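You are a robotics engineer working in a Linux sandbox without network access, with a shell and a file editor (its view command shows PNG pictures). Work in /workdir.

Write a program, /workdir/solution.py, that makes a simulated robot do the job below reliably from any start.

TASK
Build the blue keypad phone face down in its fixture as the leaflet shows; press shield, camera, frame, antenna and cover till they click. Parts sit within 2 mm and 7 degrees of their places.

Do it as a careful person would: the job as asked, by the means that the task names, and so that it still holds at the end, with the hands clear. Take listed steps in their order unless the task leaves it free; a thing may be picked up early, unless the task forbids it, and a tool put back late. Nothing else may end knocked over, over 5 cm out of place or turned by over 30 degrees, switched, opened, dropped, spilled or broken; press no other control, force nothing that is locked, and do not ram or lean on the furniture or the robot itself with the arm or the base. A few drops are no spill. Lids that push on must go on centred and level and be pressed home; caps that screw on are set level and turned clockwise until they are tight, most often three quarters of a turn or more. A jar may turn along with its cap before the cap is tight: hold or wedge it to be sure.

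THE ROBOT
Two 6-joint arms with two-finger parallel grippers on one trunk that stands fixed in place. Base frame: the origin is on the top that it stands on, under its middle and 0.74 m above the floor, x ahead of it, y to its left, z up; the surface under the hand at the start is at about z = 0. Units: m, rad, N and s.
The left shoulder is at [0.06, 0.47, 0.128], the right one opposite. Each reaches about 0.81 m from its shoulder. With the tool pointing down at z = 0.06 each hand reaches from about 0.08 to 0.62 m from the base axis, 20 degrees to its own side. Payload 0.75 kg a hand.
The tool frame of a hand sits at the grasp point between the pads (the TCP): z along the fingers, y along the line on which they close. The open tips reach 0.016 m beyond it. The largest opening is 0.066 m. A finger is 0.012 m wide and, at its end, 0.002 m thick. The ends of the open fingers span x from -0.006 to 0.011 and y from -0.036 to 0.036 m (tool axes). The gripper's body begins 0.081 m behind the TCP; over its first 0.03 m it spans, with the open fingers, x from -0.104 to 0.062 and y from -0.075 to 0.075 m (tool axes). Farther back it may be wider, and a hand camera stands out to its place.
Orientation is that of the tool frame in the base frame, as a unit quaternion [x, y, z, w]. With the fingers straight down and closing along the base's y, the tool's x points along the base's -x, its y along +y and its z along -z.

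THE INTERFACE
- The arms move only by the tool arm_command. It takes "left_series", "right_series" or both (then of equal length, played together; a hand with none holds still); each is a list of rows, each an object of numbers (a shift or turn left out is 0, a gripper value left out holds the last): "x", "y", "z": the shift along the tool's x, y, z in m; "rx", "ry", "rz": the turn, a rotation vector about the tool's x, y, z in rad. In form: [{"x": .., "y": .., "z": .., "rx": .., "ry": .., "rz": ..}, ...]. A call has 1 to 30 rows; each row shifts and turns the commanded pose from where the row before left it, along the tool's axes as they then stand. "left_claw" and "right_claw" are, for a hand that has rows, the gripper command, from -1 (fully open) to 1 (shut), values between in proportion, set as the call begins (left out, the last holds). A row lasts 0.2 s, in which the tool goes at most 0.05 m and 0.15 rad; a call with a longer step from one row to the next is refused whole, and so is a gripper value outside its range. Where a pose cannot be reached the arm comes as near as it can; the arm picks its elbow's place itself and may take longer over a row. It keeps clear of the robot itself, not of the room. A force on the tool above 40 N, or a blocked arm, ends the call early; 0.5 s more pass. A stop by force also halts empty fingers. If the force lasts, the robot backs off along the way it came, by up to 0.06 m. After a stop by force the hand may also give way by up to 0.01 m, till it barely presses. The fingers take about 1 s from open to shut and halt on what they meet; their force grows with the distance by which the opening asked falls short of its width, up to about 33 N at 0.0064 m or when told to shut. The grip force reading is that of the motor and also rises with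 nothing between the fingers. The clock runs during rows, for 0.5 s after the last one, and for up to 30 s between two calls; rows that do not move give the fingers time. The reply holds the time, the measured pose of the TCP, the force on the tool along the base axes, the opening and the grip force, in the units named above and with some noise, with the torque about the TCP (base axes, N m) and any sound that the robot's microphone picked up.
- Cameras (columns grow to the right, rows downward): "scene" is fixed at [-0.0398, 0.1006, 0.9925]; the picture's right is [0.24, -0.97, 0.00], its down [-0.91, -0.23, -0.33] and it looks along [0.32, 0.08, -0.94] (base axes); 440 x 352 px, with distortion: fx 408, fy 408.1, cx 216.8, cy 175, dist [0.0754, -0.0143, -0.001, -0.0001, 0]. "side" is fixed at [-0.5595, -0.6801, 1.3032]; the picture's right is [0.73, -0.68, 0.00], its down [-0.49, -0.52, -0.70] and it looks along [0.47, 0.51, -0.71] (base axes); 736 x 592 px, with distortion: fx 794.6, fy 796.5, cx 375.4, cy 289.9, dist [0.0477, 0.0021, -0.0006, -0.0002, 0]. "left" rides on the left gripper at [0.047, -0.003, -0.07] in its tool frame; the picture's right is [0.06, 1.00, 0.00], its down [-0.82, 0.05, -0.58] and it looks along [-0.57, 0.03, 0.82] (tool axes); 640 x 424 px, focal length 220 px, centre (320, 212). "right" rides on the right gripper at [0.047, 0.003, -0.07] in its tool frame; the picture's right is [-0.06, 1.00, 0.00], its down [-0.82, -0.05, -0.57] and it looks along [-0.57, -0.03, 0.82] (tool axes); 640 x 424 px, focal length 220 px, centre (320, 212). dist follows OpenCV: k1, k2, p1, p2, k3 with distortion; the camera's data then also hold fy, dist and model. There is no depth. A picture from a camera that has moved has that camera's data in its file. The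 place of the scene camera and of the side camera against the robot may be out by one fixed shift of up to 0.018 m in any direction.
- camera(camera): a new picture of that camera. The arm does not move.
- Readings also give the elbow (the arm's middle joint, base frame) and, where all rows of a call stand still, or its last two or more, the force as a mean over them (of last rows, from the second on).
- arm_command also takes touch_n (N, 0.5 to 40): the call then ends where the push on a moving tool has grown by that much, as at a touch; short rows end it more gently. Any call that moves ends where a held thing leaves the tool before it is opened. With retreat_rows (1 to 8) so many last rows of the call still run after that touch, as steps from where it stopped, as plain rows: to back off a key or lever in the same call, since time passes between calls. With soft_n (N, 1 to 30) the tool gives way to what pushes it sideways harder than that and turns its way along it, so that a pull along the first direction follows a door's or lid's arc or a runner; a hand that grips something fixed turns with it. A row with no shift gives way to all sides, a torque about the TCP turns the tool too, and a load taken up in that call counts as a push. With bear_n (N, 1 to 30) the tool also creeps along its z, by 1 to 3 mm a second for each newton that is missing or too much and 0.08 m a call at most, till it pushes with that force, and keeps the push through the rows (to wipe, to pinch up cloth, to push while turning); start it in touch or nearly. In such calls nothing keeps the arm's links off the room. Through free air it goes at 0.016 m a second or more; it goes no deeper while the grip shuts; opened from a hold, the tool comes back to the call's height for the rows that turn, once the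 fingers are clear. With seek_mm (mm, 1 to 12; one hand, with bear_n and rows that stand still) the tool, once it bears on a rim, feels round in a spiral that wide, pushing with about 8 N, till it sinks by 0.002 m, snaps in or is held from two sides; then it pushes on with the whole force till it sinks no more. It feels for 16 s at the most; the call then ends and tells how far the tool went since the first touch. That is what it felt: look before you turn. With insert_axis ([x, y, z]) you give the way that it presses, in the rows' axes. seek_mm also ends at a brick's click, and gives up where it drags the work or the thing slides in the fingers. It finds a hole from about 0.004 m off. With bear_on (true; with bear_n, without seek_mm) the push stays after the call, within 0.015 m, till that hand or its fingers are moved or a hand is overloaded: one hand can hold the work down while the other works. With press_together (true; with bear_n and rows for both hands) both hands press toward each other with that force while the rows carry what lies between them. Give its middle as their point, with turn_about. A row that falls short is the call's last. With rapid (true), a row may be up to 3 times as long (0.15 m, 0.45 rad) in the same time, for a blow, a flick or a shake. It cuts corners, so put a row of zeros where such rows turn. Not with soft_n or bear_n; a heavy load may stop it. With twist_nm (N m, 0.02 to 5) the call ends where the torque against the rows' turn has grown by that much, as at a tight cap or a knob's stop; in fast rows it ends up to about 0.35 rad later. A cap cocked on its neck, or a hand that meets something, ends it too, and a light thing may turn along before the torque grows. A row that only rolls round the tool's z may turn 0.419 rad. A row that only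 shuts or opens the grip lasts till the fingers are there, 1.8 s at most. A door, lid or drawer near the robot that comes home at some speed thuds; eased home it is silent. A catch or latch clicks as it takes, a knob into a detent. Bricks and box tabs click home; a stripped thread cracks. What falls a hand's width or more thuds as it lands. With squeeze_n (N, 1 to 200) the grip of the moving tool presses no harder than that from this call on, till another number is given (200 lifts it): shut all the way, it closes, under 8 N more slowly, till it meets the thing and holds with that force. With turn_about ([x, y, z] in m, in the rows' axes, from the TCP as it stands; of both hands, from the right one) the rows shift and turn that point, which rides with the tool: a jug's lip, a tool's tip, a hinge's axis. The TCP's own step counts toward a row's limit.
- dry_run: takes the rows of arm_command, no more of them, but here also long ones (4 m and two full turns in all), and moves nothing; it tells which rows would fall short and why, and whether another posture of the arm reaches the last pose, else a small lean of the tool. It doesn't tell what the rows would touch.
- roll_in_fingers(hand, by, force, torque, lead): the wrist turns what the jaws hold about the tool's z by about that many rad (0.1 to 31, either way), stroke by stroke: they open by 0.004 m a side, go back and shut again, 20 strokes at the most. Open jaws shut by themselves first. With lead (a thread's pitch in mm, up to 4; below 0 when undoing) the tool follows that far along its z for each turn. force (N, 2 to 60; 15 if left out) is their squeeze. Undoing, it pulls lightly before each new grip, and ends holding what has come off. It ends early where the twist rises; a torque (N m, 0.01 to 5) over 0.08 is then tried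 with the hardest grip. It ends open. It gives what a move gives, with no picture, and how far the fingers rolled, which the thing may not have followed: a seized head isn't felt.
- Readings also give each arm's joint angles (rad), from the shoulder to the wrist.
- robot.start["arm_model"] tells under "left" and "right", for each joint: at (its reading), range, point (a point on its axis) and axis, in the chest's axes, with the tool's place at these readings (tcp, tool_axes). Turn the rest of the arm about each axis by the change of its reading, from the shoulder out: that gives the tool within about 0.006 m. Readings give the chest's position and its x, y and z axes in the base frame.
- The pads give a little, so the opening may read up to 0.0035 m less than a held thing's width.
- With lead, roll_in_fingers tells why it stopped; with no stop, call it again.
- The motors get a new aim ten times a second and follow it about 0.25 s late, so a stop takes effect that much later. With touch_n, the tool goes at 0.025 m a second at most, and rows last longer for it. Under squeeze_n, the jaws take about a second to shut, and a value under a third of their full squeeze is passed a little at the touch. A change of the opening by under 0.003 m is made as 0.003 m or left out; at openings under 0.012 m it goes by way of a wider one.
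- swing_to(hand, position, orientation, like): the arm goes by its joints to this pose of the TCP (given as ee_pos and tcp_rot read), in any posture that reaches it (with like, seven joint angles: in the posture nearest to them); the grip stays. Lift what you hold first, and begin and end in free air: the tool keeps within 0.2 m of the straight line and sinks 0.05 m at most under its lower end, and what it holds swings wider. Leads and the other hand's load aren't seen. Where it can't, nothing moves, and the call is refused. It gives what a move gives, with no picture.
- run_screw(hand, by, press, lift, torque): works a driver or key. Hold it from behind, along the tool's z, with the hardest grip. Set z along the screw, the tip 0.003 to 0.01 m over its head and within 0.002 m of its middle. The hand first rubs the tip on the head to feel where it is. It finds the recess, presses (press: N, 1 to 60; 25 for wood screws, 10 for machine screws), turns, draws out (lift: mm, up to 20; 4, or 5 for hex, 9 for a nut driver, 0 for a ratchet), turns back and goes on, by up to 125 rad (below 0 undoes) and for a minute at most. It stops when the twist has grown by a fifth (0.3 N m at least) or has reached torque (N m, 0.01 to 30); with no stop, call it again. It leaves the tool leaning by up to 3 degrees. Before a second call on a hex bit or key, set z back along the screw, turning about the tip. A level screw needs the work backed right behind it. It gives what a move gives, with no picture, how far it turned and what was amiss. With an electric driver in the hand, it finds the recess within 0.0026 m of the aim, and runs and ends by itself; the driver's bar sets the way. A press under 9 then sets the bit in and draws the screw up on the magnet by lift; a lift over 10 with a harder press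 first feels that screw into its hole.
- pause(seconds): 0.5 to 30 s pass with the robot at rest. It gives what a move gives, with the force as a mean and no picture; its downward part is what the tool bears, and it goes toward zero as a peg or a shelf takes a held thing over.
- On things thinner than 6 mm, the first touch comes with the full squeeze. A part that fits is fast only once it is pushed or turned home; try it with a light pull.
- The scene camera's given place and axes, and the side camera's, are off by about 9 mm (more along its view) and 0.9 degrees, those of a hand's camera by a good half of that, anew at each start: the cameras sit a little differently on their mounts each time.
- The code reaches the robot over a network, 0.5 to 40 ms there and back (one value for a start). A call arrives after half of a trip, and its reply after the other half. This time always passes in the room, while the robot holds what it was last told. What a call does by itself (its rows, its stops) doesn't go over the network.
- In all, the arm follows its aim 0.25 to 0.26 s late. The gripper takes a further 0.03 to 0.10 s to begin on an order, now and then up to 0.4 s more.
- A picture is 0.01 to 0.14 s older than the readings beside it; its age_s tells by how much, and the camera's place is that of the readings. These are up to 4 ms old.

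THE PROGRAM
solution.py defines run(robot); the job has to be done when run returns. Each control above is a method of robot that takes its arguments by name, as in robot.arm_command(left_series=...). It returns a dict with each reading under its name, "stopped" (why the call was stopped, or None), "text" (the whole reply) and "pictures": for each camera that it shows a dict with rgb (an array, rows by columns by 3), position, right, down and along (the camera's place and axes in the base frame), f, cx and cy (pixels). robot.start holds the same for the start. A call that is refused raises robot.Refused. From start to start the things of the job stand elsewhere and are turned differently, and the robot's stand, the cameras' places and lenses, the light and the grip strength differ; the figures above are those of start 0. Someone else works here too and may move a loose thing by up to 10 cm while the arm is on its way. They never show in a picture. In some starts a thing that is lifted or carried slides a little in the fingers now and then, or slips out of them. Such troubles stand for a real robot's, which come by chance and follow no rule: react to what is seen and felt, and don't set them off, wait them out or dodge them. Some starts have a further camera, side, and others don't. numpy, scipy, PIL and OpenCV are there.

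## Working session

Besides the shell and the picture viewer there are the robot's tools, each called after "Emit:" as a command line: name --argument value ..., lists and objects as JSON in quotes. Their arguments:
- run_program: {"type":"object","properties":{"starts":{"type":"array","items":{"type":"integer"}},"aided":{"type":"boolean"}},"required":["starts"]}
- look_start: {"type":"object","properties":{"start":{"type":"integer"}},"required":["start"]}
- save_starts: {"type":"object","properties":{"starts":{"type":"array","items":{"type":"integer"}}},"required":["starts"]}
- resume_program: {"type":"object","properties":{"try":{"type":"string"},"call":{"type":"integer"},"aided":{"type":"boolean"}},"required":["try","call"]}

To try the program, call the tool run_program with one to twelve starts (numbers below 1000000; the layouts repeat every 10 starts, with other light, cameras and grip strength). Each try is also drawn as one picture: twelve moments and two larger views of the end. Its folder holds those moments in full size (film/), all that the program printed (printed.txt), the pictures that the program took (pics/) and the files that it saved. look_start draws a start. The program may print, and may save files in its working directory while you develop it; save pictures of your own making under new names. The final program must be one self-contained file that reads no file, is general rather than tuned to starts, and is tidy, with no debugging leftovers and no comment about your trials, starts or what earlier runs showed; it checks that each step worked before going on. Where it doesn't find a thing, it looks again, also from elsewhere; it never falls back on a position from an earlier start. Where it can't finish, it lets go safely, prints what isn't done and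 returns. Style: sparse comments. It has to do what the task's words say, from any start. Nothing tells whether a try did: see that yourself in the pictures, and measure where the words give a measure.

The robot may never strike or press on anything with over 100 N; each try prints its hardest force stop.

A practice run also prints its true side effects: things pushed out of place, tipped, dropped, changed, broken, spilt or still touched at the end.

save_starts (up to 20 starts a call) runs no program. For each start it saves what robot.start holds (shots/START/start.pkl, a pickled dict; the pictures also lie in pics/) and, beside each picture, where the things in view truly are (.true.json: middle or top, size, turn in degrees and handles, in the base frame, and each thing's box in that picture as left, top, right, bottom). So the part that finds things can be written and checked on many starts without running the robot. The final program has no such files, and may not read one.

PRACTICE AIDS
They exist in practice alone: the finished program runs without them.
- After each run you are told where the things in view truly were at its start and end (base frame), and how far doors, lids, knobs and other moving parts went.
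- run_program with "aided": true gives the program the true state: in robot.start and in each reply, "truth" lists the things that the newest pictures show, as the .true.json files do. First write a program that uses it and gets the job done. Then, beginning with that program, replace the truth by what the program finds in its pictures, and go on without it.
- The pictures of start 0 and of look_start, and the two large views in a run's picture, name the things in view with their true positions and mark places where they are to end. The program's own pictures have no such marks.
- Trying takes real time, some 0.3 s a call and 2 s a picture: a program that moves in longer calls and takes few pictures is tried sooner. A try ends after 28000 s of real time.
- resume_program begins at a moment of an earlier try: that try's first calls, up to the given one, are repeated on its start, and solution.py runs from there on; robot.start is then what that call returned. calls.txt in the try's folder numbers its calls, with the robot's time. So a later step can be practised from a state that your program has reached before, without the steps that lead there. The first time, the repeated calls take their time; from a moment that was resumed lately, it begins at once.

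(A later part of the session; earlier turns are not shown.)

```bash
cd /workdir; cat src/c_shapes.py src/e_vision.py
```

```text
# ---------------------------------------------------------------- shapes

def rect(x, y, w, h, r=0.0):
    n = 1 if r == 0 else 3 if r < 1.6 else 7
    points = []
    for k, (sx, sy) in enumerate([(1, 1), (-1, 1), (-1, -1), (1, -1)]):
        for a in np.linspace(k * np.pi / 2, (k + 1) * np.pi / 2, n):
            points.append((x + sx * (w / 2 - r) + r * np.cos(a), y + sy * (h / 2 - r) + r * np.sin(a)))
    return np.array(points)


def disc(x, y, d):
    a = np.linspace(0, 2 * np.pi, 24 if d > 5 else 12, endpoint=False)
    return np.c_[x + d / 2 * np.cos(a), y + d / 2 * np.sin(a)]


def prism(outline, z0, z1, colour, holes=(), side=0.5, shiny=False):
    side = np.multiply(colour, side) if np.isscalar(side) else side
    return [([np.asarray(outline, float)] + [h[::-1] for h in holes], z0, z1, tuple(map(float, colour)),
             tuple(map(float, side)), shiny)]


def paint(outline, z, colour, shiny=False):
    return prism(outline, z + 0.01, z + 0.01, colour, shiny=shiny)


class Shape:
    """Upright prisms, cut into layers that are painted from the lowest up."""

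    def __init__(self, prisms):
        self.layers, corners, following, n = [], [], [], 0
        for loops, z0, z1, colour, side, shiny in prisms:
            ends = np.cumsum([0] + [len(l) for l in loops])
            xy = np.vstack(loops)
            step = np.concatenate([np.roll(np.arange(a, b), -1) for a, b in zip(ends, ends[1:])])
            cuts = np.linspace(z0, z1, 1 + max(1, int(np.ceil((z1 - z0) / 2.6))))
            for lo, hi in zip(cuts, cuts[1:]):
                corners.append(np.c_[xy, np.full(len(xy), lo), np.full(len(xy), hi)])
                following.append(step + n)
                self.layers.append((hi, n + ends, colour, hi > lo and side, hi == z1, z0 == lo < hi, shiny))
                n += len(xy)
        corners = np.vstack(corners)
        self.low, self.high, self.next = corners[:, :3], corners[:, [0, 1, 3]], np.concatenate(following)
        edge = self.low[self.next] - self.low
        self.outward = np.c_[edge[:, 1], -edge[:, 0], np.zeros(n)] / (norm(edge, axis=1)[:, None] + 1e-9)
        self.half, self.top = np.abs(self.low[:, :2]).max(0), self.high[:, 2].max()
        self.radius, self.corners = norm(self.low[:, :2], axis=1).max(), np.vstack([self.low, self.high])

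    def faces(self, eye, up, low, high):
        """For each layer its nearness to the eye, height, gloss and visible polygons, from the projected corners."""
        quads = np.stack([low, low[self.next], high[self.next], high], 1)
        facing, lit = ((eye - self.low) * self.outward).sum(1) > 0, self.outward @ up > 0.6
        for z, ends, colour, side, top, bottom, shiny in self.layers:
            mine = slice(ends[0], ends[-1])
            walls = [(facing[mine] & lit[mine], colour), (facing[mine] & ~lit[mine], side)] if side else []
            polygons = [(quads[mine][shown], shade) for shown, shade in walls if shown.any()]
            if top if eye[2] > z else bottom:
                loops = np.split((high if eye[2] > z else low)[mine], ends[1:-1] - ends[0])
                polygons.append((loops, colour if abs(up[2]) > 0.6 else tuple(0.55 * value for value in colour)))
            yield abs(eye[2]) - abs(eye[2] - z), z, shiny, polygons

    @cached_property
    def surface(self):
        """Points on the upper faces, half a millimetre apart."""
        half = int(2 * self.radius) + 2
        heights = np.full((2 * half + 1,) * 2, -np.inf, np.float32)
        for z, ends, _, _, top, *_ in sorted(self.layers, key=lambda layer: layer[0]):
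            if top:
                corners = np.int32((2 * self.high[ends[0]:ends[-1], :2] + half) * 16)
                cv2.fillPoly(heights, np.split(corners, ends[1:-1] - ends[0]), float(z), shift=4)
        v, u = np.nonzero(np.isfinite(heights))
        return np.c_[(u - half) / 2, (v - half) / 2, heights[v, u]]


# ---------------------------------------------------------------- vision

FINGER = np.array([(14.9, 14.5, -15), (8.5, 1.35, 15.8), (8.5, 0, 15.8), (-1.45, 0, 15.8), (-16.2, 4.1, -25)])
SLACK = DEGREES * (0.08, 0.08, 0.08, 0.04, 0.04, 0.04)


class Picture:
    def __init__(self, shot, arm):
        self.rgb, self.arm, self.reading, self.opening = shot['rgb'].astype(np.float32), arm, arm.reading, arm.opening
        self.f, self.centre = shot['f'], np.array([shot['cx'] - 0.5, shot['cy'] - 0.5])
        self.size = np.array(self.rgb.shape[1::-1])
        self.matched, self.explained = np.zeros((2, *self.rgb.shape[:2]), np.uint8)
        red, green, blue = cv2.split(cv2.blur(self.rgb, (3, 3)) + 3)
        self.teal = (green > 1.3 * red) & (blue > 0.85 * green) & (blue < 1.4 * green)

    def seen_pose(self, body):
        return inv(self.arm.camera.pose()) @ body.pose()

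    def project(self, points):
        return points[..., :2] / np.maximum(points[..., 2:], 5) * self.f + self.centre

    def rays(self, pixels):
        return np.c_[(pixels - self.centre) / self.f, np.ones(len(pixels))]

    def finger_corners(self):
        return [(FINGER + (0, self.opening / 2, 0)) * (1, side, 1) for side in (-1, 1)]

    def fingers(self, fine=1):
        mask = np.zeros(self.size[::-1] * fine, np.uint8)
        for corners, border in zip(self.finger_corners(), (-9, self.size[0] + 9)):
            line = self.project(moved(self.seen_pose(self.arm.tool), corners))
            line = np.vstack([(border, line[0, 1] - 8), line, 4 * line[-1] - 3 * line[-2], (border, 900)])
            cv2.fillPoly(mask, [np.int32(((line + 0.5) * fine - 0.5) * 16)], 1, shift=4)
        return mask

    def redness(self, body, point):
        self.arm.assume(self.reading)
        u, v = self.project(moved(self.seen_pose(body), point))
        red, green, blue = cv2.getRectSubPix(self.rgb, (3, 3), (u, v)).mean((0, 1)) + 10
        return red / (green + blue)

    def shows(self, body):
        points = moved(self.seen_pose(body), body.shape.high)
        pixels = self.project(points)
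        return ((points[:, 2] > 30) & (pixels > 0).all(1) & (pixels < self.size).all(1)).any() and points[:, 2].min() > 10


def camera_pose(shot):
    T = frame(*np.multiply(shot['position'], 1000))
    T[:3, :3] = Rotation.from_matrix(np.c_[shot['right'], shot['down'], shot['along']]).as_matrix()
    return T


def render(picture, bodies, fine=4):
    """Colours of the bodies as the picture should show them, and which layer owns each pixel."""
    jobs, spread = [], []
    for body in bodies:
        shape, T, (*up, level) = body.shape, picture.seen_pose(body), body.pose()[2]
        low, high = picture.project(moved(T, shape.low)), picture.project(moved(T, shape.high))
        spread += [low, high]
        jobs += [(level + near, bodies.index(body), *layer) for near, *layer in shape.faces(inv(T)[:3, 3], up, low, high)]
    spread = np.vstack(spread)
    corner = np.clip(spread.min(0) - 8, 0, picture.size - 16).astype(int)
    w, h = np.clip(spread.max(0) + 8, corner + 16, picture.size).astype(int) - corner
    jobs.sort(key=lambda job: job[0])
    polygons = [(k, *polygon) for k, job in enumerate(jobs, 1) for polygon in job[4]]
    owner, window = np.zeros((h, w), np.uint16), np.s_[corner[1]:corner[1] + h, corner[0]:corner[0] + w]
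    for k, loops, _ in polygons:
        cv2.fillPoly(owner, [np.int32((loop - corner) * 16) for loop in loops], k, shift=4)
    votes = (picture.teal[window] - 0.4) * (owner + picture.fingers()[window] == 0)
    ground = np.uint8([BOARD, MAT])[np.uint8(cv2.GaussianBlur(np.float32(votes), (0, 0), 6) > 0)]
    canvas = cv2.resize(ground, None, fx=fine, fy=fine, interpolation=cv2.INTER_NEAREST)
    for _, loops, colour in polygons:
        cv2.fillPoly(canvas, [np.int32(((loop - corner + 0.5) * fine - 0.5) * 16) for loop in loops], colour, shift=4)
    colours = cv2.resize(canvas, (w, h), interpolation=cv2.INTER_AREA).astype(np.float32)
    return colours, owner, corner, np.array([(0, 0, 1)] + [job[1:4] for job in jobs])


def structure(image):
    gx, gy = (cv2.Sobel(image, -1, *d, scale=1 / 8) for d in ((1, 0), (0, 1)))
    return (cv2.transform(a * b, np.ones((1, 3))) for a, b in ((gx, gx), (gy, gy), (gx, gy)))


def slopes(image, pixels, normals, taps):
    along = normals[:, ::-1] * [-1, 1]
    total = 0
    for side in (-1, 0, 1):
        grid = np.float32(pixels[:, None] + side * along[:, None] + taps[:, None] * normals[:, None])
        total = total + cv2.remap(image, grid[..., 0], grid[..., 1], cv2.INTER_CUBIC, borderMode=cv2.BORDER_REPLICATE)
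    return (total[:, 2:] - total[:, :-2]) / 3


def edge_offsets(picture, colours, corner, pixels, normals, shiny, reach, blur):
    """For each drawn edge, the three likeliest offsets to the picture's edge, and how well each matches."""
    image = picture.rgb if blur < 1 else cv2.GaussianBlur(picture.rgb, (0, 0), np.sqrt(blur ** 2 - 0.4))
    step = 0.5 if blur < 1 else 1.0
    half, shifts = int(round(3 * max(blur, 0.8) / step)), int(reach / step)
    model = slopes(colours, pixels - corner, normals, step * np.arange(-half - 1, half + 2))
    real = slopes(image, pixels, normals, step * np.arange(-half - shifts - 1, half + shifts + 2))
    window = np.hanning(2 * half + 5)[2:-2].astype(np.float32)
    both, energy = (np.lib.stride_tricks.sliding_window_view(a, 2 * half + 1, axis=1) for a in (real, (real ** 2).sum(2)))
    both, energy = np.einsum('nsct,ntc->ns', both, model * window[:, None]), energy @ window
    size = np.sqrt((model ** 2).sum(2) @ window + 1e-6)[:, None]
    score = both / size / np.sqrt(energy + (0.06 * size) ** 2 + 150)
    score[shiny] = np.maximum(score[shiny], -0.9 * score[shiny])
    a, b, c = score[:, :-2], score[:, 1:-1], score[:, 2:]
    peaks = np.where((b > a) & (b >= c), np.maximum(b, 0), 0)
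    best = np.argsort(-peaks, axis=1)[:, :3]
    a, b, c, quality = (np.take_along_axis(x, best, 1) for x in (a, b, c, peaks))
    return step * (best + 1 - shifts + np.clip(0.5 * (a - c) / np.minimum(a - 2 * b + c, -1e-6), -1, 1)), quality


def body_edges(picture, bodies, blur):
    colours, owner, corner, layers = render(picture, bodies)
    colours = cv2.GaussianBlur(colours, (0, 0), blur)
    xx, yy, xy = structure(colours)
    strength = np.sqrt(xx + yy)
    h, w = owner.shape
    free = cv2.dilate(picture.fingers(), np.ones((7, 7), np.uint8))[corner[1]:corner[1] + h, corner[0]:corner[0] + w] == 0
    cells = (strength * free)[2:2 + (h - 4) // 3 * 3, 2:2 + (w - 4) // 3 * 3]
    cells = cells.reshape(len(cells) // 3, 3, -1, 3).transpose(0, 2, 1, 3).reshape(len(cells) // 3, -1, 9)
    row, col = np.nonzero(cells.max(2) > 8 / blur)
    best = cells[row, col].argmax(1)
    v, u = 2 + 3 * row + best // 3, 2 + 3 * col + best % 3
    angle = 0.5 * np.arctan2(2 * xy[v, u], xx[v, u] - yy[v, u])
    du, dv = np.rint(np.cos(angle)).astype(int), np.rint(np.sin(angle)).astype(int)
    front = cv2.dilate(owner, np.ones((3, 3), np.uint8))[v, u]
    keep = (strength[v, u] >= np.maximum(strength[v + dv, u + du], strength[v - dv, u - du])) & (front > 0)
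    u, v, angle, (which, height, _) = u[keep], v[keep], angle[keep], layers[front[keep]].T
    shiny = cv2.dilate(np.uint8(layers[:, 2])[owner], np.ones((3, 3), np.uint8))[v, u] > 0
    pixels, which = np.c_[u, v] + corner * 1.0, which.astype(int)
    rays, T = picture.rays(pixels), np.array([picture.seen_pose(body) for body in bodies])[which]
    depth = (height + (T[:, :3, 2] * T[:, :3, 3]).sum(1)) / (rays * T[:, :3, 2]).sum(1)
    limits = np.array([np.sort(moved(picture.seen_pose(body), body.shape.corners)[:, 2])[[0, -1]] for body in bodies])
    depth = np.clip(depth, *limits[which].T)
    return colours, corner, pixels, np.c_[np.cos(angle), np.sin(angle)], shiny, which, rays * depth[:, None]


def finger_edges(picture, bodies, blur):
    cover = cv2.resize(np.float32(picture.fingers(4)), tuple(picture.size), interpolation=cv2.INTER_AREA)
    colours = cv2.GaussianBlur(np.dstack([170 - 140 * cover] * 3), (0, 0), blur)
    points, normals = [], []
    for corners in picture.finger_corners():
        corners = moved(picture.seen_pose(bodies[0]), corners)
        for a, b, shares in ((1, 0, (0.03, 0.8, 30)), (1, 2, (0.5, 0.5, 1)), (2, 3, (0.15, 0.85, 5)), (3, 4, (0.05, 0.8, 30))):
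            along = np.diff(picture.project(corners[[a, b]]), axis=0)[0]
            points += [corners[a] + share * (corners[b] - corners[a]) for share in np.linspace(*shares)]
            normals += [along[::-1] * (1, -1) / norm(along)] * shares[2]
    points, nothing = np.array(points), np.zeros(len(points), int)
    return colours, np.zeros(2), picture.project(points), np.array(normals), nothing > 0, nothing, points


def fit(picture, bodies, reaches=(4, 2.5), edges=body_edges):
    """Updates the filter so that the bodies' edges lie on the picture's; notes on each body how well it matches."""
    camera = picture.arm.camera
    world, done = camera.world, np.zeros(len(camera.world.P))
    picture.arm.assume(picture.reading)
    for body in bodies:
        body.match, body.seen = 0.0, 0
    for reach in reaches:
        blur = 0.65 if reach <= 5 else reach / 7
        colours, corner, pixels, normals, shiny, which, points = edges(picture, bodies, blur)
        if len(pixels) < 6:
            return world.shift(-done)
        offsets, quality = edge_offsets(picture, colours, corner, pixels, normals, shiny, reach, blur)
        pull = np.c_[normals, -(normals * points[:, :2] / points[:, 2:]).sum(1)] * picture.f / points[:, 2:]
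        J, slack = np.zeros((len(pixels), 6 * len(bodies))), []
        for k, body in enumerate(bodies):
            back, mine = inv(picture.seen_pose(body)), which == k
            local = pull[mine] @ back[:3, :3].T
            J[mine, 6 * k:6 * k + 6] = np.c_[local, np.cross(moved(back, points[mine]), local)]
            share = 0.12 / (body.shape.radius if body.shape else 30)
            slack += [np.eye(3) * 0.07 ** 2 + np.outer(back[:3, 3], back[:3, 3]) * share ** 2, np.diag(np.square([2, 2, 1])) * share ** 2]
        G = np.vstack([body.against(camera) for body in bodies])
        S = G @ world.P @ G.T + block_diag(*slack) + (G[:, camera.slot] * SLACK ** 2) @ G[:, camera.slot].T
        already = J @ (G @ done)
        change = np.zeros(len(pixels))
        for spread in np.geomspace(reach / 1.6, 0.6 * blur + 0.1, 10):
            belief = quality ** 4 * np.exp(-0.5 * ((offsets - change[:, None]) / spread) ** 2)
            sure = belief.sum(1)
            aim = (belief * offsets).sum(1) / (sure + 1e-12)
            weighted = J.T * (sure / (sure + 0.15) / (spread + 0.5) ** 2)
            A = weighted @ J
            mix = inv(np.eye(len(A)) + A @ S)
            push = mix @ (weighted @ (aim + already))
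            change = J @ (S @ push) - already
        step = world.P @ (G.T @ push)
        world.shift(step - done)
        done = step
    P = world.P - world.P @ G.T @ mix @ A @ G @ world.P
    world.P = (P + P.T) / 2
    agree = (quality * (np.abs(offsets - change[:, None]) < 0.9)).max(1)
    u, v = np.int32(np.clip(pixels, 0, picture.size - 1)).T
    picture.matched[v, u] = agree > 0.5
    for k, body in enumerate(bodies):
        mine = (which == k) & (picture.explained[v, u] == 0)
        body.match, body.seen = agree[mine].sum() / max(mine.sum(), 1), mine.sum()


def likeness(picture, body):
    """How well the picture's colours agree with the body's, from 0 to 1."""
    picture.arm.assume(picture.reading)
    colours, owner, (u, v), _ = render(picture, [body])
    window = slice(v, v + owner.shape[0]), slice(u, u + owner.shape[1])
    inside = cv2.erode(np.uint8(owner > 0), np.ones((3, 3), np.uint8)) > picture.fingers()[window]
    if inside.sum() < 8:
        return 0.0
    features = []
    for image, cast in ((picture.rgb[window], (0.03, 0, -0.03)), (cv2.GaussianBlur(colours, (0, 0), 0.65), 0)):
        values = np.log(image[inside] + 15) - cast
        grey = values.mean(1, keepdims=True)
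        tint = values - grey
        feature = np.c_[tint - tint.mean(0) / 2, (grey - grey.mean()) / 5, np.full(len(grey), 0.1)].ravel()
        features.append(feature / norm(feature))
    return max(features[0] @ features[1], 0.0)


def contours(rgb):
    """Strength and doubled direction of edges, scaled so that shade and contrast matter little."""
    xx, yy, xy = structure(cv2.GaussianBlur(np.log(np.maximum(rgb, 0) + 12), (0, 0), 0.8))
    return np.dstack([xx - yy, 2 * xy]) / (xx + yy + 0.0014)[..., None] ** 0.8


def plan_of(shape, pose, scale):
    half = int(np.abs(moved(pose, shape.corners)[:, :2]).max() * scale) + 5
    plan = np.full((8 * half + 4, 8 * half + 4, 3), MAT, np.uint8)
    low, high = ((moved(pose, points)[:, :2] * scale + half + 0.5) * 4 - 0.5 for points in (shape.low, shape.high))
    for *_, polygons in sorted(shape.faces(1e4 * pose[2, :3], pose[2, :3], low, high), key=lambda layer: layer[0]):
        for loops, colour in polygons:
            cv2.fillPoly(plan, [np.int32(loop * 16) for loop in loops], colour, shift=4)
    return cv2.resize(plan, (2 * half + 1,) * 2, interpolation=cv2.INTER_AREA).astype(np.float32)


def candidates(picture, pose, shape, span, turn, count, rest=np.eye(4)):
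    """Likely poses of a shape that lies in the plane of the given pose, within span and turn of it, best first."""
    picture.arm.assume(picture.reading)
    T = inv(picture.arm.camera.pose()) @ pose
    scale = float(np.clip(24 / shape.radius, 0.3, 1.6))
    half, height = int((span + shape.radius) * scale) + 6, 0.8 * moved(rest, shape.corners)[:, 2].max()
    x, y = np.meshgrid(*[np.arange(-half, half + 1) / scale] * 2)
    grid = np.float32(picture.project(moved(T, np.stack([x, y, np.full_like(x, height)], -1))))
    smooth = cv2.GaussianBlur(picture.rgb, (0, 0), 0.4 * max(picture.f / norm(T[:3, 3]) / scale, 1))
    view = cv2.remap(smooth, grid, None, cv2.INTER_LINEAR, borderMode=cv2.BORDER_REPLICATE)
    shown, explained = (cv2.remap(mask, grid, None, cv2.INTER_NEAREST) for mask in (1 - picture.fingers(), picture.explained))
    shown = np.float32(cv2.erode(shown, np.ones((5, 5), np.uint8)) > explained)
    seen, found = contours(view) * shown[..., None], []
    energy, steps = (seen ** 2).sum(2), int(turn / np.degrees(2.2 / scale / shape.radius) + 0.7)
    for yaw in np.linspace(-turn, turn, max(2 * steps, 1), endpoint=False):
        plan = plan_of(shape, frame(yaw=yaw) @ rest, scale)
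        model, inside = contours(plan), cv2.dilate(np.float32((plan != MAT).any(2)), np.ones((3, 3), np.uint8))
        weight = (model ** 2).sum(2)
        both, expected, present = (cv2.matchTemplate(*pair, cv2.TM_CCORR) for pair in ((seen, model), (shown, weight), (energy, inside)))
        score = both / np.sqrt((expected + 0.8 * weight.sum()) * (present + 0.4 * weight.sum()))
        v, u = np.nonzero((score == cv2.dilate(score, np.ones((7, 7), np.uint8))) & (score > 0.5 * score.max()))
        found += zip(score[v, u], (u - len(score) // 2) / scale, (v - len(score) // 2) / scale, np.full(len(u), yaw))
    kept = []
    for c in sorted(found, reverse=True):
        if len(kept) < count and all(np.hypot(c[1] - k[1], c[2] - k[2]) > 5 / scale or abs(c[3] - k[3]) > 40 for k in kept):
            kept.append(c)
    return [(score, pose @ frame(x, y, 0, yaw) @ rest) for score, x, y, yaw in kept]


class Limb:
    """An arm's place in the filter: its base, joints, tool and camera."""

    def __init__(self, world, name, start):
        self.name, self.side = name, 1 if name == 'left' else -1
        self.note(start)
        self.base = Body(world, None, np.eye(4), (2, 2, 2, 0.3, 0.3, 0.3))
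        self.linkage = Linkage(world, self.base, self.side)
        self.wrist = Body(world, self.linkage, np.eye(4), (1, 1, 1, 0.3, 0.3, 0.3))
        self.tool = Body(world, self.wrist, np.eye(4), (0.35, 0.35, 0.35, 0.15, 0.15, 0.15))
        self.camera = Body(world, self.tool, inv(self.reading) @ camera_pose(start['pictures'][name]), (4, 4, 4, 0.6, 0.6, 0.6))
        self.linkage.readings, self.assumed = inverse(self.side, self.reading), self.reading

    def note(self, reply):
        self.reading = frame(*np.multiply(reply[self.name + '_ee_pos'], 1000))
        self.reading[:3, :3] = Rotation.from_quat(reply[self.name + '_tcp_rot']).as_matrix()
        self.opening = reply[self.name + '_gripper_width'] * 1000

    def assume(self, reading):
        if reading is not self.assumed:
            step = untwist(inv(self.assumed) @ reading)
            self.tool.fade(np.exp(-(norm(step[:3]) + 150 * norm(step[3:])) / 150))
            self.linkage.readings, self.assumed = inverse(self.side, reading), reading
```

```bash
cd /workdir; cat src/d_models.py; cat z_dev.py; cat x1.py; cat x5.py
```

```text
# ---------------------------------------------------------------- the kit

BOARD, BLUE, STEEL, GOLD = (200, 185, 155), (52, 70, 112), (170, 160, 150), (215, 165, 80)
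MAT, PLATE = (60, 120, 135), (150, 140, 135)
GREY, BLACK, WHITE, ORANGE = (80, 79, 80), (30, 28, 28), (225, 215, 200), (215, 110, 45)
CASE = rect(0, 0, 134, 56, 7)
CAVITY = rect(0, 0, 130.8, 52.8, 5.4)
BOARDS = {'large': (170, 336), 'small': (190, 276)}


def brackets(x, y, w, h, long_x, long_y, thick, z0, z1, colour, side=1.0, inset=0.0):
    out = []
    for sx in (-1, 1):
        for sy in (-1, 1):
            out += prism(rect(x + sx * (w - long_x) / 2, y + sy * (h + thick + inset) / 2, long_x, thick - inset), z0, z1, colour, side=side)
            out += prism(rect(x + sx * (w + thick + inset) / 2, y + sy * (h - long_y) / 2, thick - inset, long_y), z0, z1, colour, side=side)
    return out


def fixture_model():
    out = prism(rect(0, 0, 182, 90.8, 6), -6, 0, PLATE, shiny=True) + paint([(89.9, 0), (77, 11), (77, -11)], 0, (190, 60, 50))
    out += brackets(0, 0, 134.8, 56.8, 22, 22, 5.9, 0, 2.45, np.multiply(ORANGE, 0.8), 0.7)
    out += brackets(0, 0, 134.8, 56.8, 22, 22, 5.9, 2.45, 4.9, ORANGE, 0.75, 1.7)
    for x in (-83, 83):
        for y in (-37.1, 37.1):
            out += prism(disc(x, y, 7.7), 0, 0.8, (185, 175, 165), shiny=True)
    return out


def shell_model():
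    dark = np.multiply(BLUE, 0.4)
    out = prism(CASE, 0, 1.5, np.multiply(BLUE, 0.7), [rect(-26, 0, 51, 41)], 0.7) + prism(CASE, 1.5, 7.1, BLUE, [CAVITY])
    out += paint(rect(30, 0, 40, 32), 1.5, (95, 100, 95))
    for x, pin in ((-59.5, 16.5), (58, -16.5)):
        out += prism(disc(x, pin, 5.6), 1.5, 5.6, BLUE) + prism(disc(x, -pin, 5.6), 1.5, 5.6, BLUE)
        out += prism(disc(x, pin, 2.6), 5.6, 8.9, np.multiply(BLUE, 0.8))
    for x, w, h, long_x, long_y in ((30, 44.7, 36.7, 7, 7), (58.9, 8.7, 16.7, 4.35, 3), (-59.8, 7.7, 12.7, 3.85, 3)):
        out += brackets(x, 0, w, h, long_x, long_y, 1.1, 1.5, 2.7, dark)
    return out


def main_board_model():
    out = prism(rect(0, 0, 126, 44, 3), 0, 1, (45, 110, 60), [disc(58, -16.5, 3.5), disc(-59.5, 16.5, 3.5)])
    for x, w, h, top in ((-38, 17, 20, 3), (-17, 17, 20, 3), (-59.6, 6, 8, 3.7)):
        out += prism(rect(x, 0, w, h), 1, top, STEEL)
    out += prism(rect(13, 3, 10.5, 10.5), 1, 2.3, (70, 62, 62)) + prism(rect(22, -6, 6, 8), 1, 2.3, (70, 62, 62))
    return out + brackets(16, 0, 27.6, 31.6, 6, 6, 0.8, 1, 3.3, STEEL, 0.6) + brackets(49, 0, 13, 13, 4, 4, 0.8, 1, 3.7, BLACK, 0.6)


def inner_frame_model():
    dark = np.multiply(GREY, 0.6)
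    out = prism(CASE, 0, 5.6, GREY, [CAVITY]) + prism(CASE, 5.6, 6.8, GREY, [rect(49, 0, 13.8, 13.8)])
    out += prism(CASE, 6.8, 8.5, GREY, [CAVITY]) + paint(rect(-17, 0, 52, 30, 1), 6.8, WHITE)
    for x, y, w, h, long_x, long_y, top in ((-17, 0, 60.7, 40.7, 9, 9, 9.5), (-56.5, 0, 11.6, 42.6, 5.8, 4, 9.1),
                                            (58, 16, 8.7, 12.7, 4.35, 3, 8.5)):
        out += brackets(x, y, w, h, long_x, long_y, 0.9, 6.8, top, dark)
    for y, d in ((-12.5, 20.8), (14, 12.8)):
        out += prism(disc(29, y, d + 1.6), 6.8, 9.4, dark, [disc(29, y, d)], 1)
    for y in (-4, 0, 4):
        out += prism(rect(14.1, y, 1.6, 2.4), 6.8, 9.8, GOLD)
    return out


def cover_model():
    out = prism(CASE, 0, 8.8, BLUE) + prism(rect(0, 0, 133, 55, 6.5), 8.8, 9.4, BLUE, side=1)
    out += paint(disc(49, 0, 12), 9.4, WHITE) + paint(disc(49, 0, 8.7), 9.41, BLACK)
    for k in range(-2, 3):
        out += paint(rect(29 + 3 * k, -12.5, 1.2, 14 - 2 * abs(k)), 9.4, (55, 55, 60))
    return out


def display_model():
    out = prism(rect(0, 0, 44, 36, 1), 0, 4, (175, 170, 165), side=0.75, shiny=True)
    out += paint(rect(-16.7, 0, 8.6, 22), 4, (225, 140, 35)) + paint(rect(3, 0, 23.4, 13.8), 4, WHITE, True)
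    return out + paint(rect(2.7, 0.6, 16.8, 6.6), 4.01, (125, 118, 105))


def key_sheet_model():
    out = prism(rect(0, 0, 55, 45, 2), 1.8, 5.5, WHITE, side=0.7, shiny=True) + paint(disc(19.7, 0, 10.9), 5.5, (115, 112, 112))
    for x in -19.95 + 9.56 * np.arange(4):
        for y in (-12.45, 0, 12.45):
            out += paint(disc(x, y, 6.8), 5.5, (150, 145, 142))
    return out


def padded_model(w, h, colour):
    out = prism(rect(0, 0, w, h, 1.4), 0, 3.8, colour, side=0.7, shiny=True)
    return out + paint(rect(0, h / 4, 1.8, 1.8), 3.8, GOLD) + paint(rect(0, -h / 4, 1.8, 1.8), 3.8, GOLD)


def shield_model():
    out = prism(rect(0, 0, 26, 30, 0.8), 0, 3, (165, 155, 145), side=0.7, shiny=True)
    return out + [dot for x in (-8, 0, 8) for y in (-10, 0, 10) for dot in paint(disc(x, y, 1.3), 3, BLACK)]


def camera_model():
    out = prism(rect(0, 0, 12, 12, 0.8), 0, 6.7, BLACK, side=(60, 56, 52), shiny=True)
    out += prism(disc(0, 0, 7.6), 6.7, 10.3, (55, 53, 53), side=0.55, shiny=True)
    return out + paint(disc(0, 0, 4.7), 10.3, (48, 58, 115))


def torch_model():
    return prism(rect(0, 0, 8, 12, 1), 0, 6, WHITE, side=0.65, shiny=True) + paint(disc(0, 0, 5), 6, (230, 195, 60))


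def motor_model():
    return prism(disc(0, 0, 12), 0, 5.1, STEEL, side=0.6, shiny=True) + paint(disc(0, 0, 9), 5.1, (55, 95, 150))


def ringer_model():
    out = prism(disc(0, 0, 20), 0, 5.8, (55, 52, 52), side=0.7) + paint(disc(0, 0, 17), 5.8, (130, 128, 128))
    return out + paint(disc(0, 0, 8), 5.81, (175, 168, 158), True)


def battery_model():
    return prism(rect(0, 0, 60, 40, 1.4), 0, 7, WHITE, side=0.6) + paint(rect(27.6, 0, 4.75, 39.6), 7, (70, 65, 62))


def antenna_model():
    out, turns = prism(rect(0, 0, 11, 42, 1.7), 0, 5.8, (165, 45, 35), side=0.6), (18.2, 8.1, 0, -8.1, -18.2)
    for y in turns:
        out += paint(rect(0, y, 7.4, 1.4), 5.8, GOLD)
    for x, a, b in zip((3, -3, 3, -3), turns, turns[1:]):
        out += paint(rect(x, (a + b) / 2, 1.4, a - b), 5.8, GOLD)
    return out


def shifted(prisms, x, y, z, yaw):
    T = frame(x, y, z, yaw)
    return [([loop @ T[:2, :2].T + (x, y) for loop in loops], z0 + z, z1 + z, *rest) for loops, z0, z1, *rest in prisms]


@dataclass
class Kind:
    name: str
    model: list
    board: str          # the board that it comes on
    stored: tuple       # x, y, z and turn on that board
    stand: tuple        # size of the block under it there
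    holder: str
    seat: tuple         # x, y, z in the holder
    grips: list         # x, height and turn of the fingertips on the part, and their lowest z in the holder
    turns: int = 1      # in how many turns it looks the same; 0 if round
    press: tuple = ()   # the points to press on till it clicks
    hides: tuple = ()   # the parts that it covers for good
    play: float = 0     # how far it may be jogged in its seat while it takes other parts
    centred: tuple = () # a point that has to lie exactly, for the next parts to pass over it


def along_case(height):
    return [(x, height, 0, 0) for x in (0, 18, -18, 35, -35)]


KIT = [
    Kind('front shell', shell_model(), 'large', (0, -126, 7, 2), (120, 48), 'fixture', (0, 0, 0), along_case(2.5), play=0.1),
    Kind('display', display_model(), 'small', (-52, -102, 7, 3), (31.7, 23.5), 'front shell', (30, 0, 1.5), [(0, 1.2, 0, 1.8)]),
    Kind('key sheet', key_sheet_model(), 'small', (40, -102, 7, -3), (41, 30.5), 'front shell', (-26, 0, -0.2),
         [(0, 2.6, 90, 3.7), (0, 3.2, 0, 7.6)]),
    Kind('microphone', padded_model(7, 12, (65, 135, 65)), 'small', (-22, -34, 7, 0), (5.9, 8.8), 'front shell',
         (-59.8, 0, 1.5), [(2.2, 1.8, 0, 5.5)], 2),
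    Kind('earpiece', padded_model(8, 16, (60, 57, 58)), 'small', (-66, -34, 7, 0), (6.7, 10.8), 'front shell',
         (58.9, 0, 1.5), [(-2.2, 1.8, 0, 5.5)], 2),
    Kind('main board', main_board_model(), 'large', (0, -42, 7, -2), (100, 26.5), 'front shell', (0, 0, 6),
         [(8.5, -1.2, 0, 7.2), (-17, 1.3, 0, 0)], hides=('display', 'key sheet', 'microphone', 'earpiece'),
         play=0.6, centred=(49, 0, 0)),
    Kind('shield', shield_model(), 'small', (28, -34, 7, 4), (17.6, 19.6), 'main board', (16, 0, 1.1), [(0, 0.9, 0, 1)], 2,
         [(0, 0)]),
    Kind('camera', camera_model(), 'small', (76, -34, 7, 0), (10, 10), 'main board', (49, 0, 1.1), [(0, 3, 0, 3.7)], 4,
         [(0, 0)]),
    Kind('inner frame', inner_frame_model(), 'large', (0, 42, 0, 1), None, 'front shell', (0, 0, 6.3), along_case(2.8), 1,
         [(0, 0), (-40, 0), (36, 2)], ('main board', 'shield')),
    Kind('torch', torch_model(), 'small', (44, 26, 7, 0), (7, 9), 'inner frame', (58, 16, 6.8), [(0, 2.5, 0, 8.5)], 2),
    Kind('motor', motor_model(), 'small', (-6, 26, 7, 0), (8, 8), 'inner frame', (29, 14, 6.8), [(0, 2.4, 0, 9.4)], 0),
    Kind('ringer', ringer_model(), 'small', (-62, 26, 7, 0), (12.8, 12.8), 'inner frame', (29, -12.5, 6.8), [(0, 2.6, 0, 9.4)], 0),
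    Kind('battery', battery_model(), 'small', (26, 96, 7, 3), (43, 27.5), 'inner frame', (-17, 0, 6.8), [(0, 2.2, 0, 6.8)]),
    Kind('antenna', antenna_model(), 'small', (-62, 96, 7, -3), (9, 31), 'inner frame', (-56.5, 0, 6.8), [(0, 2.5, 0, 9.1)], 2,
         [(0, 0)]),
    Kind('back cover', cover_model(), 'large', (0, 126, 0, -1), None, 'inner frame', (0, 0, 7.2), along_case(3), 1,
         [(0, 0), (-40, 0), (36, 0)], ('torch', 'motor', 'ringer', 'battery', 'antenna')),
]


def stands_model(board):
    return [block for kind in KIT if kind.board == board and kind.stand
            for block in prism(rect(*kind.stored[:2], *kind.stand), 0, 7, np.multiply(BOARD, 0.87), side=0.3)]


def stocked_model(board):
    return [layer for kind in KIT if kind.board == board for layer in shifted(kind.model, *kind.stored)]




# ======== dev only
import pickle, os, time
np.set_printoptions(precision=2, suppress=True, linewidth=200)
TN={'front shell':'front shell','display':'display module','key sheet':'key sheet','microphone':'microphone','earpiece':'earpiece','main board':'green main board','shield':'shield can','camera':'camera module','inner frame':'inner frame','torch':'torch lamp','motor':'vibration motor','ringer':'ringer speaker','battery':'white battery','antenna':'antenna block','back cover':'back cover'}
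LOG=open('dev.txt','w') if not os.environ.get('NOLOG') else None
POSES=open('poses.pkl','wb')
def say(*a):
    print(*a,file=LOG,flush=True)
class Recorder:
    def __init__(s,robot,replay=()):
        s.robot=robot;s.Refused=robot.Refused;s.f=open('calls.pkl','wb');s.n=0;s.t=0;s.replay=iter(replay);s.truth={}
        first=next(s.replay,None);s.start=first if first else robot.start;pickle.dump(s.start,s.f)
    def __getattr__(s,name):
        def call(**k):
            old=next(s.replay,None)
            if old: assert old[0]==name,(s.n,old[0],name);r=old[2]
            else: r=getattr(s.robot,name)(**k)
            s.n+=1;s.t=r.get('time',s.t);s.last=r
            small=dict(r)
            if 'pictures' in r: small['pictures']={c:dict(p,rgb=cv2.imencode('.png',p['rgb'])[1]) for c,p in r['pictures'].items()}
            pickle.dump((name,k,small),s.f);s.f.flush()
            for t in r.get('truth') or []: s.truth[t['name']]=t
            extra=[l for l in r['text'].splitlines() if not l.startswith(('left_','right_','time','chest','picture','left joints','right joints','stops so far'))] if name!='camera' else []
            if r.get('stopped') or extra: say('  !',s.n,r.get('stopped'),extra)
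            return r
        return call
def recorded(path,upto):
    with open(path,'rb') as f:
        yield pickle.load(f)
        for i in range(upto):
            try: n,k,r=pickle.load(f)
            except EOFError: return
            if 'pictures' in r: r['pictures']={c:dict(p,rgb=cv2.imdecode(p['rgb'],1)) for c,p in r['pictures'].items()}
            yield n,k,r
def sketch(pic,bodies,s=2):
    im=cv2.resize(np.uint8(255*(pic.rgb/255)**.7),None,fx=s,fy=s,interpolation=cv2.INTER_CUBIC)
    big=Picture.__new__(Picture);big.__dict__=dict(pic.__dict__);big.f=pic.f*s;big.centre=(pic.centre+.5)*s-.5;big.size=pic.size*s;big.teal=np.zeros(big.size[::-1],bool)
    hid=pic.fingers(s)
    if bodies:
        col,own,c,_=render(big,bodies,1)
        e=(np.abs(col[1:,1:]-col[:-1,1:]).sum(2)+np.abs(col[1:,1:]-col[1:,:-1]).sum(2))>12
        v,u=np.nonzero(e);v=v+c[1];u=u+c[0];k=(hid[v,u]==0)&((u+v)%3==0);im[v[k],u[k]]=(255,0,255)
    v,u=np.nonzero(hid-cv2.erode(hid,np.ones((3,3),np.uint8)));k=(u+v)%5==0;im[v[k],u[k]]=(0,255,255)
    return im
def wrap(cls,name,after=None,before=None):
    old=getattr(cls,name)
    def new(self,*a,**k):
        if before: before(self,*a,**k)
        r=old(self,*a,**k)
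        if after: after(self,r,*a,**k)
        return r
    setattr(cls,name,new)
def label(job,b): return b.kind.name[:6] if hasattr(b,'kind') else 'fixt' if b is job.fixture else 'stands'
def note(job,pic,final=True):
    R=job.left.robot;pic.arm.assume(pic.reading);bs=job.in_view(pic);os.makedirs('ov',exist_ok=True)
    cv2.imwrite('ov/%04d.jpg'%pic.n,sketch(pic,bs)[:,:,::-1],[cv2.IMWRITE_JPEG_QUALITY,85])
    pickle.dump((pic.n,pic.arm.name,pic.arm.camera.pose(),pic.arm.tool.pose(),pic.opening,{**{n:p.pose() for n,p in job.parts.items()},'fixture':job.fixture.pose(),**{n:p.pose() for n,p in job.boards.items()}},[b.kind.name if hasattr(b,'kind') else 'fixture' if b is job.fixture else 'small' if b is job.boards['small'] else 'large' for b in bs]),POSES);POSES.flush()
    if not final: return
    say('  look',pic.n,pic.arm.name[0],' '.join('%s %.2f/%d'%(label(job,b),b.match,b.seen) for b in bs if b.seen>5))
    p=getattr(job,'now',None)
    if p is not None:
        t=R.truth.get(TN[p.kind.name]);P=p.pose()
        say('      tips->part',six(inv(pic.arm.tips())@P),'seat->part',six(inv(job.seat_of(p)[0].pose()@job.seat_of(p)[1])@P),'open %.1f'%pic.opening,'F',pic.arm.force,
            *(('true',np.r_[t['centre'][:2],t['foot_top_z'][0]]*1000-P[:3,3],t['yaw'],t['tilt']) if t else ()))
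Job.quiet=0
def hush(name,after):
    old=getattr(Job,name)
    def new(job,*a,**k):
        job.quiet+=1
        try: r=old(job,*a,**k)
        finally: job.quiet-=1
        if not job.quiet: after(job,r,*a)
        return r
    setattr(Job,name,new)
def notes(job,r,pics,*a):
    for p in pics: note(job,p,p is pics[-1])
hush('update',lambda j,r,pic,*a:note(j,pic));hush('agree',notes);hush('refit',notes)
hush('watch',lambda j,r,arm:note(j,arm.lastpic))
wrap(Part,'certainty',lambda p,r,pics:(setattr(p,'sure',r),JOB[0].quiet or say('  certainty %.2f'%r)))
wrap(Job,'choose',lambda j,g,p:say('  choose',g.arm.name,six(g.pose),g.width,g.opening,g.floor))
def truth_of(job,p):
    t=job.left.robot.truth.get(TN[p.kind.name]);return (np.round(np.r_[t['centre'][:2],t['foot_top_z'][0]]*1000),t['yaw'],t['tilt']) if t else None
hush('sightings',lambda j,r,p,pic,*a:(note(j,pic,False),say('  sightings',pic.n,' '.join('%.2f(%.0f %.0f %.0f %.0f/%.0f)'%(s,*T[:3,3],heading(T),lean(T)) for s,T in sorted(r,key=lambda x:-x[0])[:4]),'true',truth_of(j,p))))
hush('suppose',lambda *a:0)
wrap(Job,'inspect',lambda j,r,p,*a:say('# inspect',r,'%.2f/%d c%.2f'%(p.match,p.seen,getattr(p,'sure',0)),np.round(p.pose()[:3,3],1),'%.0f lean %.0f'%(heading(p.pose()),lean(p.pose())),'true',*(truth_of(j,p) or ())))
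wrap(Job,'seated',lambda j,r,p,m:r or say('# not seated',np.round(six(inv(j.home(p))@p.pose()),1)))
wrap(Mishap,'__init__',lambda m,r,*a:say('#',*a))
wrap(Arm,'picture',lambda a,r:(setattr(r,'n',a.robot.n),setattr(a,'lastpic',r)))
def after_settle(arm,r,goal,*a,**k): say('  settle',arm.robot.n,r,arm.tries,six(inv(goal())@arm.tips()),'F',arm.force,'sag',arm.sag*1000)
def after_go(arm,r,*goals,**k): say('  go',arm.robot.n,'t=%.0f'%arm.robot.t,r,goals[-1][:3,3],six(inv(goals[-1])@arm.tips()))
def after_cal(job,r,arm,*a,**k): say('calibrated',arm.name,arm.linkage.state*1000,six(arm.camera.state),six(arm.wrist.state),six(arm.base.state),'doubt',arm.camera.doubt(arm.tool),'fingers',arm.tool.match)
def after_disc(job,r,pic,body,*a): say('discover',job.left.robot.n,r,six(body.pose()));note(job,pic)
def step(name):
    def f(job,*a,**k):
        if name=='install': job.now=a[0]
        say(name.upper(),job.left.robot.n,'t=%.0f'%job.left.robot.t,[x.name if isinstance(x,Arm) else x.arm.name for x in a if isinstance(x,(Arm,Grasp))]+[job.now.kind.name])
    return f
wrap(Job,'calibrate',after_cal);wrap(Job,'discover',after_disc)
wrap(Arm,'push',lambda a,r,f:say('  push',a.robot.n,f,r,'F',a.force,'tips',a.tips()[:3,3]))
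wrap(Arm,'approach',after_settle,lambda a,*x,**k:setattr(a,'tries',0));wrap(Arm,'learn',lambda a,r,g:setattr(a,'tries',getattr(a,'tries',0)+(g==.65)));wrap(Arm,'go',after_go)
def after_grip(a,r,o): say('  grip',a.robot.n,o,'->%.1f'%a.opening,a.robot.last[a.name+'_gripper_force'])
def before_grip(a,o):
    p=getattr(JOB[0],'now',None)
    if p is not None and o and p.parent is a.tool: say('  release',six(inv(JOB[0].seat_of(p)[0].pose()@JOB[0].seat_of(p)[1])@a.tips()@inv(inv(p.state)@TIP)),'F',a.force)
wrap(Arm,'grip',after_grip,before_grip)
JOB=[];wrap(Job,'__init__',lambda j,r,*a:JOB.insert(0,j))
for _n in('pick','place','seated','press','seek','nudge','install'):
    if hasattr(Job,_n): wrap(Job,_n,before=step(_n))
plain_run=run
def run(robot):
    plain_run(Recorder(robot));say('END',JOB[0].left.robot.n,'cpu %.0f'%time.process_time())
plain_run=run
DROP={};TUMBLE={};RNG=[None]
_send=Arm.send
def send(arm,rows,**k):
    p=arm.held
    if p and getattr(arm,'travelling',0) and DROP.get(p.kind.name,0)>0 and len(rows)>4 and p.upright():
        DROP[p.kind.name]-=1;origin=arm.reading[:2,3]
        n=RNG[0].integers(1,len(rows)-1)
        if n>1: _send(arm,rows[:n-1])
        arm.held=None
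        _send(arm,rows[max(n-1,0):n+2],**{arm.name+'_claw':float(np.clip(1-(p.width+4)/33,-1,1))})
        arm.rebase();arm.grip(0);arm.held=p
        say('#### DROP',p.kind.name,arm.robot.n,arm.tips()[:3,3])
        back=origin-arm.reading[:2,3];p.put(None,frame(*back*65/max(norm(back),65))@p.pose(),np.zeros(6))
        raise Mishap('dropped')
    return _send(arm,rows,**k)
Arm.send=send
wrap(Arm,'travel',lambda a,*x:setattr(a,'travelling',0),lambda a,*x:setattr(a,'travelling',1))
_place=Job.place
def place(job,g):
    arm=g.arm;p=arm.held;r=RNG[0]
    if TUMBLE.get(p.kind.name,0)>0 and p.upright():
        TUMBLE[p.kind.name]-=1
        for _ in range(30):
            T=frame(r.uniform(190,400),r.uniform(-40,110),r.uniform(42,50),-70*arm.side+r.uniform(-50,50))@tilted(r.choice([-33,42]),r.uniform(-25,25))
            if arm.reaches(T): break
        arm.go(raised(arm.tips(),25),T);arm.held=None;arm.grip(p.width+5);arm.held=p
        say('#### TUMBLE',p.kind.name,arm.robot.n,arm.tips()[:3,3]);raise Mishap('tumbled')
    _place(job,g)
Job.place=place
_install=Job.install
def install(job,part):
    job.lost=getattr(job,'lost',set())
    if part in job.lost: return
    try: _install(job,part)
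    except Trouble as e:
        say('#### FAILED',e);print('FAILED',e)
        job.left.held=job.right.held=None
        if part.kind.board=='large': raise
        job.lost.add(part)
Job.install=install
def run(robot):
    r=RNG[0]=np.random.default_rng(int(robot.start['pictures']['left']['rgb'].sum())%100000)
    for k in KIT:
        if k.name in('microphone','earpiece','camera','torch','motor','ringer','antenna'): TUMBLE[k.name]=1
        else: DROP[k.name]=1
    plain_run(Recorder(robot));say('END',JOB[0].left.robot.n,'cpu %.0f'%time.process_time())
```

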